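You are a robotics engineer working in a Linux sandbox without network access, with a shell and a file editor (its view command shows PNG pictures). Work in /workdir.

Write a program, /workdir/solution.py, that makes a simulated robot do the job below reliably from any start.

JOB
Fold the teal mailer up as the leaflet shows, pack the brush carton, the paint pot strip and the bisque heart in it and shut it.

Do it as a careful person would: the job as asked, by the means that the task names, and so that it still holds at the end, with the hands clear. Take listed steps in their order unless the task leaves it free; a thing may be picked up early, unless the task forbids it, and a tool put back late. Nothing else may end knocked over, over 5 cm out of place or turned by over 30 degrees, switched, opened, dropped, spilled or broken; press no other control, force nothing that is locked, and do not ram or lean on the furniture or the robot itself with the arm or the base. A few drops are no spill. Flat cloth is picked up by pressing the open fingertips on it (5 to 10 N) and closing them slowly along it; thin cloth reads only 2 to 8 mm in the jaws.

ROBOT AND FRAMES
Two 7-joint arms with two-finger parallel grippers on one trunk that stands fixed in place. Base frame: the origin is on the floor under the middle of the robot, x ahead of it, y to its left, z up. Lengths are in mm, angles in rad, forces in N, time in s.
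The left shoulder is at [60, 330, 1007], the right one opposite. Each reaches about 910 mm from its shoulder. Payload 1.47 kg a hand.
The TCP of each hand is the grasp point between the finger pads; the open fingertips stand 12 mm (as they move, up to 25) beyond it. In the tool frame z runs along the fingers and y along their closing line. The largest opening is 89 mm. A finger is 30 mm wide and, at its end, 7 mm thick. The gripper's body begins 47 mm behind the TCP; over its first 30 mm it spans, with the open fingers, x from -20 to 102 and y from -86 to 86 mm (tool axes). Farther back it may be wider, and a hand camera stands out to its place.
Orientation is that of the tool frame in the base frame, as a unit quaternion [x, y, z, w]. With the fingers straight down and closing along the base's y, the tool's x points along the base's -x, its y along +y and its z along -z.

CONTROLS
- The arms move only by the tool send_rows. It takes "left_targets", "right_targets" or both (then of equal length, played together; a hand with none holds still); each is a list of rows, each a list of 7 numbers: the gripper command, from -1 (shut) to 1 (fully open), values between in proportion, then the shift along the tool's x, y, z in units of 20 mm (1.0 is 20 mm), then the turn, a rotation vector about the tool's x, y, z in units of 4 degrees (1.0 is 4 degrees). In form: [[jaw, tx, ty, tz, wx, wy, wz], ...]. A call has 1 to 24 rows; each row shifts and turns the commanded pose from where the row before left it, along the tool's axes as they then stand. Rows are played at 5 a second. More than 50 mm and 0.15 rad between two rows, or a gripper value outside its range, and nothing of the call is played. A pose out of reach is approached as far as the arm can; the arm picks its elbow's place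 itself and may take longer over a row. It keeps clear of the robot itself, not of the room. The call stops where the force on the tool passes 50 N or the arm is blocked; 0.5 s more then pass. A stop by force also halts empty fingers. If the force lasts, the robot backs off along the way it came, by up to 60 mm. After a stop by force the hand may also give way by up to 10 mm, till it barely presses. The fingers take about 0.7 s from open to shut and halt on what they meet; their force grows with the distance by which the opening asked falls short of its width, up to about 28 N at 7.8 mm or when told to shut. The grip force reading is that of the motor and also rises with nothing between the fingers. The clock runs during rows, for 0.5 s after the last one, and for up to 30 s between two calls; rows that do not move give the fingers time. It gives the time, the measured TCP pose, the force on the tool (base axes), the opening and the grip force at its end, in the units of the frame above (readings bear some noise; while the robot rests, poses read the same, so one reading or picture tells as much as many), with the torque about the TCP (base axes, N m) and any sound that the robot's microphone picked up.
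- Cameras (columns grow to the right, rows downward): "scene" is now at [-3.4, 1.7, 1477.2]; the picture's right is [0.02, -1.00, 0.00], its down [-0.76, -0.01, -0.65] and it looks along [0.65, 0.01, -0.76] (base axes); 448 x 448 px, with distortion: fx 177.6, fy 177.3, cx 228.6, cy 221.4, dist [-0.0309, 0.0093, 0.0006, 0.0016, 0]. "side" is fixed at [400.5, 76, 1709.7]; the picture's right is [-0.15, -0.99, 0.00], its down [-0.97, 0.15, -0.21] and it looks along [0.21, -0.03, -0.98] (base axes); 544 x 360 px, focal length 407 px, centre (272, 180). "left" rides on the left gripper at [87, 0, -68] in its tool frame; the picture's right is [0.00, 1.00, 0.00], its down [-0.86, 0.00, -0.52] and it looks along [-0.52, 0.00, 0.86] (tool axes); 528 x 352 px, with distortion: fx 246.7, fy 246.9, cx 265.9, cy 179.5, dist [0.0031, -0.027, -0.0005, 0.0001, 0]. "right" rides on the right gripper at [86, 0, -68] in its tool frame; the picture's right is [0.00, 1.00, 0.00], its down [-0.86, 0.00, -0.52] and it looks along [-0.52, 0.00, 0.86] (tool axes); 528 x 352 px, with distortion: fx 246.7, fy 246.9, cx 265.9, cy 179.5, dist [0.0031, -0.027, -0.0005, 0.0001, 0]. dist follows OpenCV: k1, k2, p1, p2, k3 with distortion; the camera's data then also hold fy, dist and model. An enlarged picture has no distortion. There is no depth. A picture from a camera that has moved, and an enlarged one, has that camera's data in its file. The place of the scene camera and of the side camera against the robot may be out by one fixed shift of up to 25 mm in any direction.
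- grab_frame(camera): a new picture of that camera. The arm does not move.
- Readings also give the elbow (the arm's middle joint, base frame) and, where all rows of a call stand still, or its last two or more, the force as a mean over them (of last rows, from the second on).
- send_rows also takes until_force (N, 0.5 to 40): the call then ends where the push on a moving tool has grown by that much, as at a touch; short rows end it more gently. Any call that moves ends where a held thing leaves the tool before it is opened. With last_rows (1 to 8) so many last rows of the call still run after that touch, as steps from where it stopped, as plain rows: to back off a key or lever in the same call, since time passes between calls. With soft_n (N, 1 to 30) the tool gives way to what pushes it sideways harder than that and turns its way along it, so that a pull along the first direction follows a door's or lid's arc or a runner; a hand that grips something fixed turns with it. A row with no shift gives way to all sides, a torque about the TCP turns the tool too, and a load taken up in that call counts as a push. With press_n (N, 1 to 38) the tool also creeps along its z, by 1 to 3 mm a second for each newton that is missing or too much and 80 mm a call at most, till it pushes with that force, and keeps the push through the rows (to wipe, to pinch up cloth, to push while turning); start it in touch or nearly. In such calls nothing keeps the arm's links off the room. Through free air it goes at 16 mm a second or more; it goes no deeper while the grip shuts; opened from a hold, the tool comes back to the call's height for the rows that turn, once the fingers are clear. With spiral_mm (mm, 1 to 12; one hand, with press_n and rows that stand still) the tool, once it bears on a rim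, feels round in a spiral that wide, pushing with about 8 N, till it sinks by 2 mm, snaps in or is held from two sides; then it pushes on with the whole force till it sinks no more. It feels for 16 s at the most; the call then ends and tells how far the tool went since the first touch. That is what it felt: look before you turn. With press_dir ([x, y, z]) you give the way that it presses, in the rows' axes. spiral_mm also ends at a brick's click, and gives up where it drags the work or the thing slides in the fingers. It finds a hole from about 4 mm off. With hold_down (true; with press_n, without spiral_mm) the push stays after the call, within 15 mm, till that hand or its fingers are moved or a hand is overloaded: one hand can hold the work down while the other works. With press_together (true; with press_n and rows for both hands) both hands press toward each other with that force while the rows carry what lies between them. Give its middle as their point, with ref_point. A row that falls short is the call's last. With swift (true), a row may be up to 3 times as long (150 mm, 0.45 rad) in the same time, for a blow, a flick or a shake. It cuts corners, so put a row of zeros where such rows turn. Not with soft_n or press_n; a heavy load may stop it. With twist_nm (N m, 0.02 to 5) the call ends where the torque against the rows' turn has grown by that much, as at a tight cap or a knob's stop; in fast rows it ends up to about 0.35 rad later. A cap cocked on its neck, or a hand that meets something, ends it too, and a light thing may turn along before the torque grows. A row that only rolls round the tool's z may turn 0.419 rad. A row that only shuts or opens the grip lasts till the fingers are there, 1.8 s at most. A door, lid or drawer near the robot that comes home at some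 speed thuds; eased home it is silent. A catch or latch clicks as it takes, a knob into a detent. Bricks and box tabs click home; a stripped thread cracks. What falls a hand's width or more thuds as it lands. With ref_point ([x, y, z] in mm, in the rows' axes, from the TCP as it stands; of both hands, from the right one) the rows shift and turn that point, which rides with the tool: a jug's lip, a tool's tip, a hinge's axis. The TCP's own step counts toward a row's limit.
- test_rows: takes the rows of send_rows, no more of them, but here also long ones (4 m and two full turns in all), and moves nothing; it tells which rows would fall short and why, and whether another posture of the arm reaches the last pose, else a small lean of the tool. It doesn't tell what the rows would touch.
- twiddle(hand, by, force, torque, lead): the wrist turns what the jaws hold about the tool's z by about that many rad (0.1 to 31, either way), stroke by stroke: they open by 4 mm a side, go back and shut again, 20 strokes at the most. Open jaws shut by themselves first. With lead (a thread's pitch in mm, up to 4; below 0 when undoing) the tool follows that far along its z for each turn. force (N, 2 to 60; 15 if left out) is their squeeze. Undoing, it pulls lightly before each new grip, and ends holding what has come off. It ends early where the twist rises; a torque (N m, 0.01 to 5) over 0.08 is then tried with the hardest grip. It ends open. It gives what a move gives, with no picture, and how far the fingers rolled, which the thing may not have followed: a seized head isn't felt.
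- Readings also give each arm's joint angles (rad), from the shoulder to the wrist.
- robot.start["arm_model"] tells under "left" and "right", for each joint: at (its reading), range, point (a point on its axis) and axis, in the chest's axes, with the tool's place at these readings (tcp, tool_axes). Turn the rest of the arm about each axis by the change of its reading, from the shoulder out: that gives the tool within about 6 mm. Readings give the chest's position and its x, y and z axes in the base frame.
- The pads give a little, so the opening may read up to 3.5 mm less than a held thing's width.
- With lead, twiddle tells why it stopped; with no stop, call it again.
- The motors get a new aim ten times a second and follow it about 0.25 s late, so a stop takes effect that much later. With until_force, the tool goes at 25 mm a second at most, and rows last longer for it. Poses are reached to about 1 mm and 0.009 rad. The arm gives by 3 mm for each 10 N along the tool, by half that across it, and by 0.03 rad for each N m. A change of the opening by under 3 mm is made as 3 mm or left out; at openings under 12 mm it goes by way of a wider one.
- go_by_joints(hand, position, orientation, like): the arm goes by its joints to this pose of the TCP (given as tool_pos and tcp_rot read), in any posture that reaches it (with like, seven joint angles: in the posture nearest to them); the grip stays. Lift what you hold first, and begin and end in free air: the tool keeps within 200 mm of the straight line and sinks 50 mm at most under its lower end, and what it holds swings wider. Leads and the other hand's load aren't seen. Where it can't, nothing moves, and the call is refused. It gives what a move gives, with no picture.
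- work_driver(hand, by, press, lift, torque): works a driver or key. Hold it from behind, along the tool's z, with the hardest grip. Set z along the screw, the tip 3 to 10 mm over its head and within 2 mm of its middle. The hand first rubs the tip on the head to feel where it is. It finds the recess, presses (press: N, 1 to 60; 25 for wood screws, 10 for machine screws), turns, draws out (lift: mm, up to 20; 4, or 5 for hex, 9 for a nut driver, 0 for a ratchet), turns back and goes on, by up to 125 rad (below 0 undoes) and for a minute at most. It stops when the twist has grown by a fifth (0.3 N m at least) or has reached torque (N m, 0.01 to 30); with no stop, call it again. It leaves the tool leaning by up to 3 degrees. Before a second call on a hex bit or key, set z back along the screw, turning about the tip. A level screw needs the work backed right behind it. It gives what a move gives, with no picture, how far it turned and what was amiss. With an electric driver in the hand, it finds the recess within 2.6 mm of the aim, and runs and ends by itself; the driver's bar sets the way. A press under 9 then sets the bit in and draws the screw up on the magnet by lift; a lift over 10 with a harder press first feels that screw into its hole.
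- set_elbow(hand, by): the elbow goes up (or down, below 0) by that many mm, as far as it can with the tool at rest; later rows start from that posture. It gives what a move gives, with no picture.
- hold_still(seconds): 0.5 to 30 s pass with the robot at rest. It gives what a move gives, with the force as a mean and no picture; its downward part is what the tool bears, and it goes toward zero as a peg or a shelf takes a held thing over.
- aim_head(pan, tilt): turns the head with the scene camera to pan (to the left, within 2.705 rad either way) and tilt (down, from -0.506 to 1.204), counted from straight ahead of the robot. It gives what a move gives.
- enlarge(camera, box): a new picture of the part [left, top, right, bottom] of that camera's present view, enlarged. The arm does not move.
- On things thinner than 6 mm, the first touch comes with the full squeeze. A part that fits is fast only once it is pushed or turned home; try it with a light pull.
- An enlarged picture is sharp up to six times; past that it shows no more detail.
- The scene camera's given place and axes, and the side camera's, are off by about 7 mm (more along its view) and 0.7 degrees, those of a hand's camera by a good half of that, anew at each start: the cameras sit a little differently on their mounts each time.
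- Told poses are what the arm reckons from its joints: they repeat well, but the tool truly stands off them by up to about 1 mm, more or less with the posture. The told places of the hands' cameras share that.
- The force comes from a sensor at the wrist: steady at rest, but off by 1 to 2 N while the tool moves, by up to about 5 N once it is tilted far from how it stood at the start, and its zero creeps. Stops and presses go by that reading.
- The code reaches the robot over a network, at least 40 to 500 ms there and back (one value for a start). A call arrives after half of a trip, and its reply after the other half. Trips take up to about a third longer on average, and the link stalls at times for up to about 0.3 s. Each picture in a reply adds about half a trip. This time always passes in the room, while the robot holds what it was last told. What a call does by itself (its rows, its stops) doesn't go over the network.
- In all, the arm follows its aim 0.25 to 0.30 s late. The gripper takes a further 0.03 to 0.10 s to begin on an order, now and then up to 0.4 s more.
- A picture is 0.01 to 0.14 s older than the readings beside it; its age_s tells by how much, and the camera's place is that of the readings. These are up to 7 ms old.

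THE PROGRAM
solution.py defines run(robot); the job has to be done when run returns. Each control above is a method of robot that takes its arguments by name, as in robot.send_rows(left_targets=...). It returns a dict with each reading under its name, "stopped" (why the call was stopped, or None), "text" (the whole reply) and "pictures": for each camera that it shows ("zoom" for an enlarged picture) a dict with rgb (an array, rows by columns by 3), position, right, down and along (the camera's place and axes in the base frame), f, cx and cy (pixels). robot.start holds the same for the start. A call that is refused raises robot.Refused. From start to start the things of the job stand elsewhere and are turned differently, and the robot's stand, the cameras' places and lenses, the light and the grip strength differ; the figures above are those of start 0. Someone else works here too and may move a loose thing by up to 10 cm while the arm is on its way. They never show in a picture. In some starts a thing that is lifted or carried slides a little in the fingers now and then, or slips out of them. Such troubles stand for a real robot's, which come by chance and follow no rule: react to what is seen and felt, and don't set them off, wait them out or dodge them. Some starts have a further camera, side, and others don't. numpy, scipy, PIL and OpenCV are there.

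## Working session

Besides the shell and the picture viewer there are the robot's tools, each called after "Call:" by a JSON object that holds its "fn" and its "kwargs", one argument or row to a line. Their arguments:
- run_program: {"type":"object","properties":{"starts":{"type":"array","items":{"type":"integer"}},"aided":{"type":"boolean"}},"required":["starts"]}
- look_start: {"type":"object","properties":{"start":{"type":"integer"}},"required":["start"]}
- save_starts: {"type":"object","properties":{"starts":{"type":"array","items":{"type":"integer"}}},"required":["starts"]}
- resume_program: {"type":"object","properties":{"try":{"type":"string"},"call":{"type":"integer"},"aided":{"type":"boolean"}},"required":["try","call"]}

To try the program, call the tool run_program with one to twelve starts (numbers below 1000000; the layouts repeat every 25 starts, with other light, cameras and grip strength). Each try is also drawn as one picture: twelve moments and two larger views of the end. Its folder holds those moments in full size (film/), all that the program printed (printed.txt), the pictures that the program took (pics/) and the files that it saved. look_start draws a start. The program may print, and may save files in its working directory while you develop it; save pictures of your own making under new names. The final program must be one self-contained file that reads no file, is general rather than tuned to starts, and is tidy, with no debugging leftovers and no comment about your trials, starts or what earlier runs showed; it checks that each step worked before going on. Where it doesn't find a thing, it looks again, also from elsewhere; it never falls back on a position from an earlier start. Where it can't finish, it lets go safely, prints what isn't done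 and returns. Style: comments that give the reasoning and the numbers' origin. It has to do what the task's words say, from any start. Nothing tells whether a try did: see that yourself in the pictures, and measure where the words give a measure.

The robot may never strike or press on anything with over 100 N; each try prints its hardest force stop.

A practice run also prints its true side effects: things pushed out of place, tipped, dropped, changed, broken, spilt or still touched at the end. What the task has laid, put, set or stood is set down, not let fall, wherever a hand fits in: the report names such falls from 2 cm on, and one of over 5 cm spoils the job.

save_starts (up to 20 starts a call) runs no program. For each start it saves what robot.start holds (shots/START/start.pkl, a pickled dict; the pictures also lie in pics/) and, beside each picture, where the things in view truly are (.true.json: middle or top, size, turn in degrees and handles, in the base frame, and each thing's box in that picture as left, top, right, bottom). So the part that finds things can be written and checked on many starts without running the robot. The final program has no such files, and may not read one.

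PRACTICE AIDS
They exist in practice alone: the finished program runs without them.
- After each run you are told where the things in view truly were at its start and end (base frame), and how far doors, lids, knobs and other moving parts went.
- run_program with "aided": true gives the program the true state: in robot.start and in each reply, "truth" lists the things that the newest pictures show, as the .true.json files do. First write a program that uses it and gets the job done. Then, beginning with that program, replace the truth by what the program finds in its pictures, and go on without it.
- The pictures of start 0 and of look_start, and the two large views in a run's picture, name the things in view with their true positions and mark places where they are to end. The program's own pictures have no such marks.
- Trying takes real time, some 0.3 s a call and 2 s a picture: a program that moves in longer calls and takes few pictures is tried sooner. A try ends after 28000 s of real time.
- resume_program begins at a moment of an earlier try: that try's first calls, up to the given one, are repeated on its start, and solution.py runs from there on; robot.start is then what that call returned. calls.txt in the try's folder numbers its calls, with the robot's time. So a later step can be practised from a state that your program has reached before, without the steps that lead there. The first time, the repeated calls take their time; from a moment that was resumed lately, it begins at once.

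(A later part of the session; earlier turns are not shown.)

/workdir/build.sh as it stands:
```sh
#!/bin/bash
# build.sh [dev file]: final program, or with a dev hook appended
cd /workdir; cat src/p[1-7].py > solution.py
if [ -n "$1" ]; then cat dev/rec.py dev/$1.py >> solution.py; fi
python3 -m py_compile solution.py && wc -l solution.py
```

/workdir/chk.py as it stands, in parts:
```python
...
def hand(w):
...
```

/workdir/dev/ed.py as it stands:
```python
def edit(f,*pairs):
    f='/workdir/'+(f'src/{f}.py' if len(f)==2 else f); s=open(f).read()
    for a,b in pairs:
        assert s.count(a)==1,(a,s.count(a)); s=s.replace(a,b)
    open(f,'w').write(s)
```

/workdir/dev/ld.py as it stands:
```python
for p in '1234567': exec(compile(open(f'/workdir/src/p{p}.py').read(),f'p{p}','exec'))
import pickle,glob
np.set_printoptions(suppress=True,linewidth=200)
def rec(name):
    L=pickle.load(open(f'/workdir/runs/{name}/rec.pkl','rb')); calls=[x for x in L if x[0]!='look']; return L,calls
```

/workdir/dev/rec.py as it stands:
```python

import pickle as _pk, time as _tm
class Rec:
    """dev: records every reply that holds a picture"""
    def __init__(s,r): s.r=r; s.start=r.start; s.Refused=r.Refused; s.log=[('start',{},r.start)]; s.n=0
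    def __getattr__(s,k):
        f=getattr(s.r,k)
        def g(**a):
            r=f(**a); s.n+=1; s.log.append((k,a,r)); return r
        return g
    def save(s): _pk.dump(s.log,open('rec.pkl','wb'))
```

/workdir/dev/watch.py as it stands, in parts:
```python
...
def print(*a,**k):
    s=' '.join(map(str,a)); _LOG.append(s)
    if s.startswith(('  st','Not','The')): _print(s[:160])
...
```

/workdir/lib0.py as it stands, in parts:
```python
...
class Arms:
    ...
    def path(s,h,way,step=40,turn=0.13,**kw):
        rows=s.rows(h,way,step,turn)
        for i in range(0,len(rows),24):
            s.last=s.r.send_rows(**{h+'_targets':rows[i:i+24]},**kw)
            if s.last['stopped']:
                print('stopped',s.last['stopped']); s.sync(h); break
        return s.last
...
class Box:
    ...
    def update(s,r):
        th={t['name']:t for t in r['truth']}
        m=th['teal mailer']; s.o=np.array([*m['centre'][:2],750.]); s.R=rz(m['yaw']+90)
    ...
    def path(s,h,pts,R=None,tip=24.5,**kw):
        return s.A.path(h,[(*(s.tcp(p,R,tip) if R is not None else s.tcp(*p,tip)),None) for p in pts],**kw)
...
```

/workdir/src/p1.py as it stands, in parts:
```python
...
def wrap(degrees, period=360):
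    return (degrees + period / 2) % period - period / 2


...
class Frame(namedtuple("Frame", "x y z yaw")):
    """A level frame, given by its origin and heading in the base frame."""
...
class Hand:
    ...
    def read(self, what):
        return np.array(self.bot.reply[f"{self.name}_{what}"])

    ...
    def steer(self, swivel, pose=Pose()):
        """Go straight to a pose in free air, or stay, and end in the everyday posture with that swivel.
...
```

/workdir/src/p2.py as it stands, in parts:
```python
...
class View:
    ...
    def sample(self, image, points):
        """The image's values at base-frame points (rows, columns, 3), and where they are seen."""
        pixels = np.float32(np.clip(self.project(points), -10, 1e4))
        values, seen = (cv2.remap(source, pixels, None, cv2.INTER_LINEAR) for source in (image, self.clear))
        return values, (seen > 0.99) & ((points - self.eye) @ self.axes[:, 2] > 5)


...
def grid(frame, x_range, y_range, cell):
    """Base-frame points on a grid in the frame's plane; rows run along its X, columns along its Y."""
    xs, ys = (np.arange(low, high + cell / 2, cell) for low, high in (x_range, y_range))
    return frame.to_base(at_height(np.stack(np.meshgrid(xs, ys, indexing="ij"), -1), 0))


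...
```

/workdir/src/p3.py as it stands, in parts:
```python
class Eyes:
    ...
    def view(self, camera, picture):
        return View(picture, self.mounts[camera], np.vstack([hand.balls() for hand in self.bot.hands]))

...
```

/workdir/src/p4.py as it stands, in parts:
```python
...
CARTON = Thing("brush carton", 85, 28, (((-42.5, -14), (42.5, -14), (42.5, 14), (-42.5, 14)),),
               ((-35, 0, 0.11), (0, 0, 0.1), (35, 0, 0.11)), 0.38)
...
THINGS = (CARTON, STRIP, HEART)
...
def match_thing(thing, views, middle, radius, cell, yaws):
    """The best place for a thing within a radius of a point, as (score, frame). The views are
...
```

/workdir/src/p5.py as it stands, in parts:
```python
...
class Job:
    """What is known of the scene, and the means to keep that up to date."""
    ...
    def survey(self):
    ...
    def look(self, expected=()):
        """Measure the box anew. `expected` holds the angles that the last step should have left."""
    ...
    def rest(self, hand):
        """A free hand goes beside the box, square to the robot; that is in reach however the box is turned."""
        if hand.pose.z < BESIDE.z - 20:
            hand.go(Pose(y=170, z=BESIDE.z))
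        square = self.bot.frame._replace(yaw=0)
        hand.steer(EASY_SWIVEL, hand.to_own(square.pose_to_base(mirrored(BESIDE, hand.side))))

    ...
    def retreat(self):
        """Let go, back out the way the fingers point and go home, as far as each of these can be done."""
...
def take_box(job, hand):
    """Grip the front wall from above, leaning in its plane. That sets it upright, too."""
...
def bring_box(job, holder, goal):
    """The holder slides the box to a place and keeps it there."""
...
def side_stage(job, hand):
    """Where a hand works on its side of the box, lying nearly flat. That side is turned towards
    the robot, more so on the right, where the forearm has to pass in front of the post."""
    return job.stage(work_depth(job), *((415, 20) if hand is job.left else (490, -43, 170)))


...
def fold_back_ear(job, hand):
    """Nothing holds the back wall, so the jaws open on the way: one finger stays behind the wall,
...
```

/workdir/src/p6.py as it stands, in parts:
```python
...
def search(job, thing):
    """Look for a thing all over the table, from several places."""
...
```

```bash
cd /workdir && python3 - <<'E'
import sys
sys.path.insert(0,'/workdir/dev'); from ed import edit
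edit('p5',('''    if not holder.holds:
        take_box(job, holder)
''','''    if not holder.holds:
        if holder is job.right and wrap(job.box["yaw"]) < -30:  # further round than that wrist rolls
            bring_box(job, job.left, goal)
        take_box(job, holder)
'''),
('''    bring_box(job, hand.other, side_stage(job, hand))
    job.rest(hand)
    hand.steer(70''','''    bring_box(job, hand.other, side_stage(job, hand))
    if job.box["back"] < 81 and job.box[top] < 30 and not job.latched:
        fold_back_ear(job, hand)  # sets the wall upright; where that leans, its ear keeps the tab out of the slot
    job.rest(hand)
    hand.steer(70'''))
edit('p7',('{ear: 80}','{ear: 87}'))
E
export OMP_NUM_THREADS=1 OPENBLAS_NUM_THREADS=1; ./build.sh;  TO=560 python3 dev/t_fake.py 11 4 3 0 19 1 22 6 7 10 14 16 2>&1 | cut -c1-700
```

```text
2047 solution.py
11 E430.0 yc48.0 t=741 cpu=15 strip:l90/-12>(390,216) carton:r90/12>box strip:l270/12>box heart:r90/12>box 
      raise_side_wall:429 r:NEAR=255
4 E430.0 yc98.0 t=751 cpu=15 strip:l90/0>(78,-314) carton:r270/12>box strip:r90/12>box heart:r0/12>box 
      shut_lid:126 l:NOPOSTURE=0
3 E430.0 yc148.0 t=770 cpu=15 strip:l270/-12>(198,-292) carton:r270/12>box strip:l90/12>box heart:r315/24>(126,-124) heart:l0/12>box 
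      lift_front_wall:277 l:J7=0.19 | fetch:218 r:ITEMpa=12 | pinch_wing:45 r:ARMPOST=22 | shut_lid:126 l:NOPOSTURE=0
0 E480.0 yc98.0 t=797 cpu=17 carton:r90/0>(76,-290) strip:l90/12>(340,166) carton:r90/12>box strip:l270/-24>(76,238) strip:l90/12>box heart:r0/12>box 
      
19 E480.0 yc-2.0 t=773 cpu=17 strip:l270/24>(52,-310) carton:r90/12>box strip:r270/12>box heart:r0/24>(76,-94) heart:r0/12>box 
      
1 E430.0 yc-2.0 t=776 cpu=15 carton:r0/0>(246,-238) carton:r90/12>box strip:l180/12>(126,266) strip:l270/12>box heart:r0/12>box 
      raise_side_wall:429 r:NEAR=255
22 E430.0 yc148.0 t=783 cpu=15 strip:l90/12>(390,236) carton:r270/12>box strip:l90/12>box heart:r270/12>box 
      drag_by_pressing:180 r:J7=0.08 | drag_by_pressing:182 r:J7=0.08 | drag_by_pressing:183 r:J7=0.10 | lift_front_wall:277 l:J7=0.19 | look_in_box:302 r:J4straight=0.63 | pinch_wing:45 r:ARMPOST=22 | shut_lid:126 l:NOPOSTURE=0
6 E430.0 yc98.0 t=767 cpu=14 strip:l0/0>(126,-242) carton:r0/0>(126,-122) carton:r90/12>box strip:r90/12>box heart:r90/12>box 
      drag_by_notches:154 r:J7=0.12 | drag_by_notches:156 r:J7=0.14 | shut_lid:126 l:NOPOSTURE=0
7 E480.0 yc98.0 t=816 cpu=18 strip:l90/12>(340,166) carton:r90/12>box strip:l270/-24>(76,238) strip:l90/12>box heart:r270/-24>(76,-122) heart:r90/12>box 
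      fetch:218 r:J4straight=0.59
10 E430.0 yc-2.0 t=759 cpu=13 strip:l0/-12>(54,-262) carton:r270/12>box strip:r90/12>box heart:r0/12>box 
      drag_by_notches:154 l:J7=0.15 | drag_by_notches:156 l:J7=0.18 | raise_side_wall:429 r:NEAR=255
14 E430.0 yc48.0 t=755 cpu=14 strip:l90/-12>(390,240) carton:r90/12>box strip:l270/12>box heart:r0/12>box 
      raise_side_wall:429 r:NEAR=255 | fetch:218 r:ITEMbi=11
16 E430.0 yc148.0 t=825 cpu=23 strip:l0/24>(390,212) heart:r0/0>(78,-292) carton:r180/24>(126,-124) carton:l270/12>box strip:l180/-24>(126,236) strip:l90/12>box heart:r0/12>box 
      lift_front_wall:277 l:J7=0.19 | look_in_box:302 r:J4straight=0.63 | pinch_wing:45 r:ARMPOST=22 | shut_lid:126 l:NOPOSTURE=0
```

```bash
cd /workdir && cat > /tmp/a.py <<'E'
exec(open('/workdir/dev/ld.py').read())
L,C=rec('058_start64')
class Play:
    class Refused(Exception): pass
    start=C[0][2]; i=0
    def __getattr__(self,k):
        def g(**a):
            Play.i+=1; assert C[Play.i][0]==k,(k,Play.i,C[Play.i][0]); return C[Play.i][2]
        return g
ft=find_thing; n=[0]
def find_thing(thing,views,middle,radius):
    s1,place=match_thing(thing,views,middle,radius,2,range(-180,180,6)); s2,place=match_thing(thing,views,place[:3],6,0.5,place.yaw+np.arange(-7,8))
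    if thing is CARTON:
        T=np.array([701,-282,750.]); a=match_thing(thing,views,T,6,2,range(-180,180,6)); b=match_thing(thing,views,T,6,0.5,range(80,96))
        print(Play.i,thing.name,round(s1,2),round(s2,2),np.round(place),'at truth',round(a[0],2),round(b[0],2),[round(match_thing(thing,[v],T,6,0.5,range(80,96))[0],2) for v in views])
        pts=grid(Frame(701,-282,766,0),(-100,100),(-100,100),1); ims=[]
        for v in views:
            rgb,seen=v.sample(v.rgb,pts); ims.append(np.uint8(np.clip(rgb*200*(0.5+0.5*seen[...,None]),0,255))[::-1,::-1])
        ims+= [ims[0]*0]*(7-len(ims)); ROWS.append(np.hstack(ims))
    return ft(thing,views,middle,radius)
ROWS=[]
j=Job(Play()); j.survey()
try: search(j,CARTON); j.retreat(); j.look({}); search(j,CARTON)
except AssertionError as e: print(e)
cv2.imwrite('/workdir/v/a.png',np.vstack(ROWS)[...,::-1])
E
python3 /tmp/a.py
```

```text
21 brush carton 0.37 0.35 [ 702. -282.  750.   87.] at truth 0.37 0.34 [np.float32(-0.16), np.float32(0.53), np.float32(-0.16), np.float32(0.49), np.float32(0.32), np.float32(-0.11), np.float32(0.36)]
27 brush carton 0.35 0.28 [ 700. -281.  750.  -95.] at truth 0.36 0.27 [np.float32(0.1), np.float32(0.24), np.float32(-0.07)]
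33 brush carton 0.32 0.32 [ 701. -282.  750.  -94.] at truth 0.33 0.32 [np.float32(0.35), np.float32(-0.16), np.float32(0.54)]
39 brush carton 0.38 0.38 [ 702. -282.  750.  -94.] at truth 0.39 0.35 [np.float32(0.06), np.float32(-0.16), np.float32(0.46)]
54 brush carton 0.36 0.3 [ 700. -279.  750.  -96.] at truth 0.36 0.28 [np.float32(0.11), np.float32(0.24), np.float32(-0.07)]
60 brush carton 0.33 0.29 [ 680. -274.  750.   76.] at truth 0.29 0.26 [np.float32(0.35), np.float32(-0.16), np.float32(0.47)]
66 brush carton 0.39 0.38 [ 701. -282.  750.  -94.] at truth 0.38 0.35 [np.float32(0.05), np.float32(-0.16), np.float32(0.46)]
```

View /workdir/v/a.png

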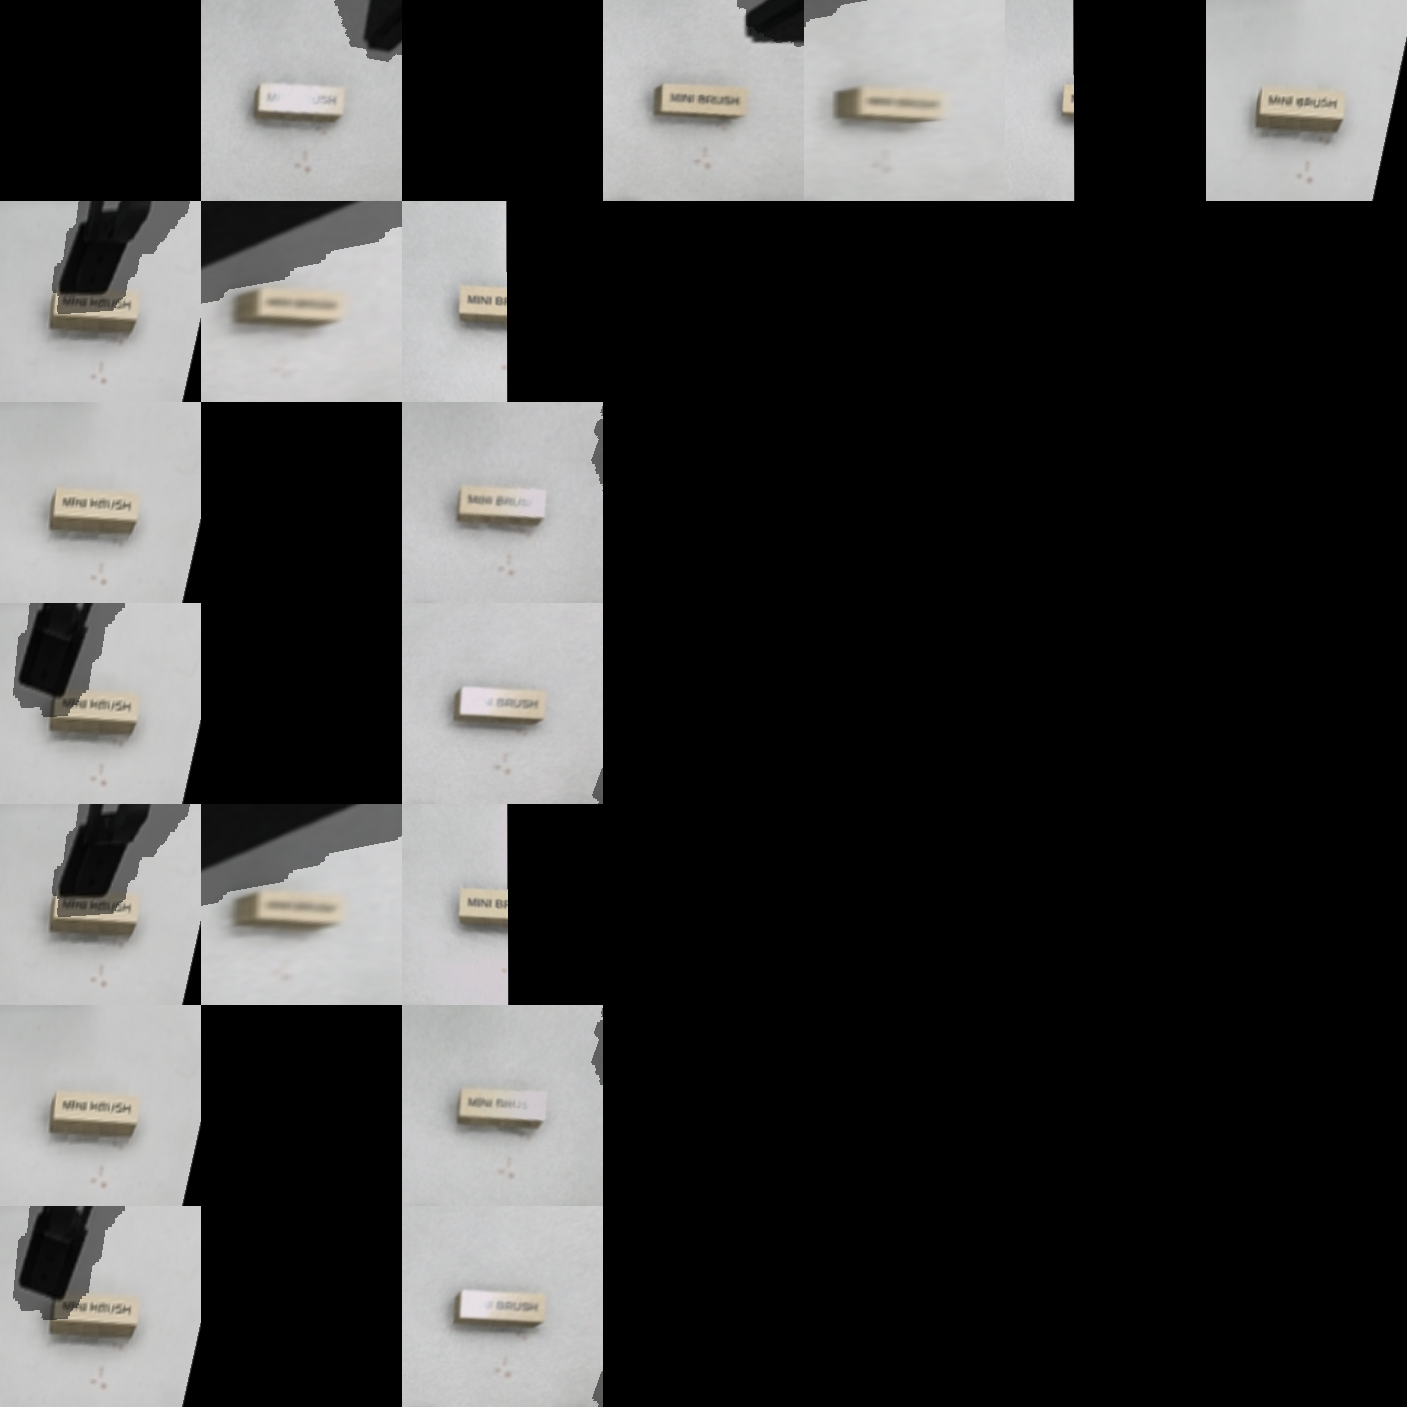

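```bash
cd /workdir && cat > dev/collect_ft.py <<'E'
"""dev: collects find_thing inputs (survey + hand looks) with truth from recorded aided runs"""
import sys,os
exec(open('/workdir/dev/ld.py').read())
os.makedirs('/tmp/ft',exist_ok=True)
for d in sorted(glob.glob('/workdir/runs/0[5-9][0-9]_start*')):
    name=d.split('/')[-1]
    if os.path.exists(f'/tmp/ft/{name}.pkl') or not os.path.exists(d+'/rec.pkl'): continue
    L,C=rec(name)
    if len(C)<100 or 'truth' not in C[0][2] or C[1][0]!='aim_head': continue
    class Play:
        class Refused(Exception): pass
        start=C[0][2]; i=0
        def __getattr__(self,k):
            def g(**a):
                Play.i+=1; assert C[Play.i][0]==k,(k,Play.i,C[Play.i][0]); return C[Play.i][2]
            return g
    got={}
    def find_thing(thing,views,middle,radius): got.update(views=views,middle=middle); return None
    j=Job(Play())
    try: j.survey()
    except AssertionError as e: print(name,e); continue
    T={}
    for k,a,r in C[:22]: T.update({t['name']:t for t in r.get('truth',[])})
    def slim(v): return dict(vars(v),teal=None,rgb=np.float16(v.rgb),clear=np.uint8(v.clear))
    out=dict(wide=[slim(v) for v in got['views']],middle=got['middle'],truth={t.name:T.get(t.name) for t in THINGS},close=[])
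    for i in range(22,len(C)-1):
        k,a,r=C[i]
        if 'left_tool_pos' in r: j.bot.reply={**j.bot.reply,**r}
        if k=='grab_frame' and C[i-1][0]=='send_rows' and C[i+1][0]=='send_rows':
            tr={t['name']:t for t in r.get('truth',[]) if t['name'] in out['truth']}
            out['close'].append((i,a['camera'],slim(j.eyes.view(a['camera'],r['pictures'][a['camera']])),tr))
    pickle.dump(out,open(f'/tmp/ft/{name}.pkl','wb')); print(name,len(out['close']),flush=True)
E
export OMP_NUM_THREADS=1 OPENBLAS_NUM_THREADS=1; time python3 dev/collect_ft.py | tr '\n' ' '; df -h /tmp | tail -1
```

```text
050_start12 8 051_start0 12 051_start10 9 051_start18 10 051_start2 12 051_start22 2 051_start24 8 051_start3 2 051_start7 12 052_start2 14 052_start21 10 052_start22 10 052_start3 8 052_start5 8 052_start8 12 056_start26 12 056_start29 10 056_start31 10 056_start34 10 056_start36 10 056_start38 8 056_start39 8 056_start40 8 056_start41 12 056_start42 8 056_start44 10 056_start45 12 058_start50 10 058_start53 2 058_start54 2 058_start56 2 058_start57 10 058_start60 8 058_start64 2 058_start65 2 058_start67 2 058_start68 10 058_start69 8 058_start72 2 /dev/vda        252G  6.9G   75G   9% /
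real	2m18.706s
user	2m28.371s
sys	0m9.334s
```

```bash
cd /workdir; wc -l src/*.py; cat src/p4.py
```

```text
  417 src/p1.py
  327 src/p2.py
   82 src/p3.py
  156 src/p4.py
  488 src/p5.py
  344 src/p6.py
  233 src/p7.py
 2047 total


class Table:
    """The table's front and left edge, and the tall things on it (socket post, leaflet).
    The robot stands square to it. Its top is brighter than they are, and than the floor."""

    X_RANGE, Y_RANGE, CELL = (340, 1000), (-600, 600), 4
    TALL = 200  # the height up to which the hands keep off what stands on it

    def __init__(self, views, box, places):
        self.z = box["z"]
        self.frame = Frame(0, 0, self.z, 0)
        self.points = grid(self.frame, self.X_RANGE, self.Y_RANGE, self.CELL)
        xs, ys = self.points[:, 0, 0], self.points[0, :, 1]
        known = self.grown(self.cover(box), 8)
        rim = self.grown(known, 40) & ~known
        for thing, place in places.items():
            known |= self.grown(self.hull([footprint(thing, place)]), 20)
        layers = []
        for rgb, seen in (view.sample(view.rgb, self.points) for view in views):
            if (seen & rim).sum() > 300:
                light = rgb.mean(-1)
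                layers.append(np.ma.array(light / np.percentile(light[seen & rim], 70), mask=~seen | known))
        light = np.ma.median(np.ma.array(layers), axis=0)  # what only one view hides drops out
        self.front = self.rise(xs, np.ma.median(light[:, abs(ys - box["y"]) < 330], axis=1), xs < box["x"])
        near = (xs > self.front + 20) & (xs < self.front + 300)
        self.left = self.rise(ys[::-1], np.ma.median(light[near], axis=0)[::-1], ys[::-1] > box["y"] + 150)
        top = (xs[:, None] > self.front + 4) & (ys < self.left - 4)
        # A tall thing is a wide patch, shadow and all; its foot is the darker part of that.
        shade = top & (light.filled(1) < 0.9)
        patches, count = ndimage.label(self.grown(~self.grown(~shade, 16), 16))
        feet = [self.points[(patches == number + 1) & (light.filled(1) < 0.72)] for number in range(count)]
        self.taken = self.hull([foot for foot in feet if len(foot) > 100])
        self.free = top & ~self.taken & (known | ~light.mask)
        beside = self.points[self.taken & (xs[:, None] < self.front + 200) & (ys < box["y"])]
        self.right = beside[:, 1].max(initial=ys[0])  # where the free room at the front edge ends
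        outline = self.points[self.taken & self.grown(~self.taken, 4)]
        self.obstacles = np.vstack([outline + z * Z for z in range(0, self.TALL + 1, 20)])

    @staticmethod
    def rise(places, light, allowed):
        """Where the light rises most, over a stretch of three cells."""
        gain = ((light[3:] - light[:-3]) * allowed[3:]).filled(0)
        slope, first = np.diff(light.filled(0)).clip(1e-6), gain.argmax()
        return np.average((places[1:] + places[:-1])[first:first + 3] / 2, weights=slope[first:first + 3])

    def cover(self, box):
        return outline_of(box, self.frame, self.X_RANGE, self.Y_RANGE, self.CELL) > 0

    def hull(self, clouds):
        """The cells within the convex hull of any of these sets of points."""
        mask = np.zeros(self.points.shape[:2], np.uint8)
        for cloud in clouds:
            cells = (cloud[:, :2] - self.points[0, 0, :2]) / self.CELL
            cv2.fillConvexPoly(mask, cv2.convexHull(np.int32(cells[:, ::-1].round())), 1)
        return mask > 0

    def grown(self, mask, mm):
        return ndimage.distance_transform_edt(~mask) * self.CELL <= mm

    def at(self, mask, points):
        """The mask's values under base-frame points."""
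        cells = np.clip((points[..., :2] - self.points[0, 0, :2]) / self.CELL, 0, np.array(mask.shape) - 1)
        return mask[tuple(np.moveaxis(np.int32(cells.round()), -1, 0))]

    def blot(self, view):
        """Mask the tall things in a view, for the leaflet's drawings are as teal as the mailer."""
        rays = view.rays()
        hits = view.eye + rays * (view.eye[2] - self.z) / np.maximum(-rays[..., 2:], 0.01)
        view.hide(self.at(self.taken, hits) | (hits[..., 0] > self.X_RANGE[1]))


# ----------------------------------------------------------- the things to pack

# loops: the outlines of the top, X along the thing's length. spots: (x, y, warmth) of places on
# the top; warmth is (red - blue) / (red + blue). All measured on close-up pictures.
# least: the score that a match needs; the plainer the thing, the better clutter can mimic it.
Thing = namedtuple("Thing", "name length width loops spots least")
THING_HEIGHT = 16

CARTON = Thing("brush carton", 85, 28, (((-42.5, -14), (42.5, -14), (42.5, 14), (-42.5, 14)),),
               ((-35, 0, 0.11), (0, 0, 0.1), (35, 0, 0.11)), 0.38)
STRIP = Thing("paint pot strip", 76, 24,
              tuple(tuple((x + 12 * c, 12 * s) for c, s in map(cos_sin, range(0, 360, 20))) for x in (-26, 0, 26)),
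              ((-26, 0, 0.4), (0, 0, 0.4), (26, 0, -0.32)), 0.25)  # a red, a yellow and a blue lid
HEART_HALF = ((2.5, -20.5), (6, -14.5), (13, -8), (20, -1), (23.5, 4.5), (24.5, 10), (23, 15.5), (18, 20.5),
              (12, 22.5), (5, 21.5))
HEART = Thing("bisque heart", 49, 45, (((0, -22.5), *HEART_HALF, (0, 18), *((-x, y) for x, y in HEART_HALF[::-1])),),
              ((-12, 9, 0.03), (12, 9, 0.03), (0, -5, 0.03)), 0.47)
THINGS = (CARTON, STRIP, HEART)


def rim_of(thing):
    """Points all round a thing's top, 4 mm apart, and the outline's bearing at each."""
    points, bearings = [], []
    for loop in thing.loops:
        corners = np.array([*loop, loop[0]]) @ (1, 1j)
        along = np.r_[0, np.cumsum(abs(np.diff(corners)))]
        behind, here, ahead = (np.interp(np.arange(2, along[-1], 4) + d, along, corners) for d in (-1, 0, 1))
        points += zip(here.real, here.imag)
        bearings += list(np.angle(ahead - behind, deg=True))
    return np.array(points), np.array(bearings)


def footprint(thing, place):
    return place.to_base(at_height(rim_of(thing)[0], 0))


def match_thing(thing, views, middle, radius, cell, yaws):
    """The best place for a thing within a radius of a point, as (score, frame). The views are
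    laid into the plane of its top, where only its top's outline is the same in all of them.
    The heart has the table's colour, so it is edges that are scored, less any wrong colour."""
    pad, count = int(46 / cell), int(radius / cell)  # no thing reaches 46 mm from its middle
    span = (-(pad + count) * cell, (pad + count) * cell)
    points = grid(Frame(*middle[:2], middle[2] + THING_HEIGHT, 0), span, span, cell)
    edges, warmth, weight = (np.zeros(points.shape[:2], kind) for kind in (np.complex64, np.float32, np.float32))
    for view in views:
        pixel = np.linalg.norm(view.eye - middle) / view.focal[0]
        rgb, seen = view.sample(cv2.GaussianBlur(view.rgb, (0, 0), 0.4 * cell / pixel), points)
        seen = ndimage.binary_erosion(seen, iterations=2)
        blur = max(0.6, 0.6 / cell)
        logs = np.log(cv2.GaussianBlur(rgb, (0, 0), blur) + 0.05)
        slopes = (cv2.Sobel(logs, -1, 0, 1) + 1j * cv2.Sobel(logs, -1, 1, 0)) * blur / 8
        strength = np.linalg.norm(slopes, axis=-1)
        crest = strength / (cv2.dilate(strength, np.ones((3, 3))) + 1e-6)
        # Squaring doubles an edge's angle: dark-to-light equals light-to-dark, and clutter cancels.
        # Beyond a step of a few per cent its strength hardly counts.
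        edges -= seen * crest * (slopes ** 2).sum(-1) / (strength ** 2 + 0.02 ** 2)
        red, _, blue = cv2.split(cv2.blur(rgb, (int(10 / cell),) * 2))
        warmth += seen * (red - blue) / (red + blue + 0.01)
        weight += seen
    edges, warmth = edges / (weight + 0.1), warmth / (weight + 0.1)
    rim, bearings = rim_of(thing)
    sides = [np.flatnonzero(np.round(bearings / 90) % 4 == side) for side in range(4)]

    def moved(image, point):
        i, j = np.int32(np.round(point / cell)) + pad
        return image[i:i + 2 * count + 1, j:j + 2 * count + 1]

    best = (-np.inf,)
    for yaw in yaws:
        turn = rotation(Z, yaw)[:2, :2]
        backwards = np.complex64(np.exp(-2j * np.radians(bearings + yaw)))
        shares = [sum(moved(edges, turn @ rim[i]) * backwards[i] for i in side).real / len(side) for side in sides]
        score = np.prod(np.maximum(shares, 0), axis=0) ** 0.25  # asks for all four sides; a long edge gives two
        score -= sum(abs(moved(warmth, turn @ spot[:2]) - spot[2]) for spot in thing.spots) / 2
        i, j = np.unravel_index(score.argmax(), score.shape)
        best = max(best, (score[i, j], Frame(*points[i + pad, j + pad, :2], middle[2], yaw)))
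    return best


def find_thing(thing, views, middle, radius):
    """Where a thing lies within a radius of a point, on something as high as that point; or None."""
    _, place = match_thing(thing, views, middle, radius, 2, range(-180, 180, 6))
    score, place = match_thing(thing, views, place[:3], 6, 0.5, place.yaw + np.arange(-7, 8))
    return place if score > thing.least else None
```

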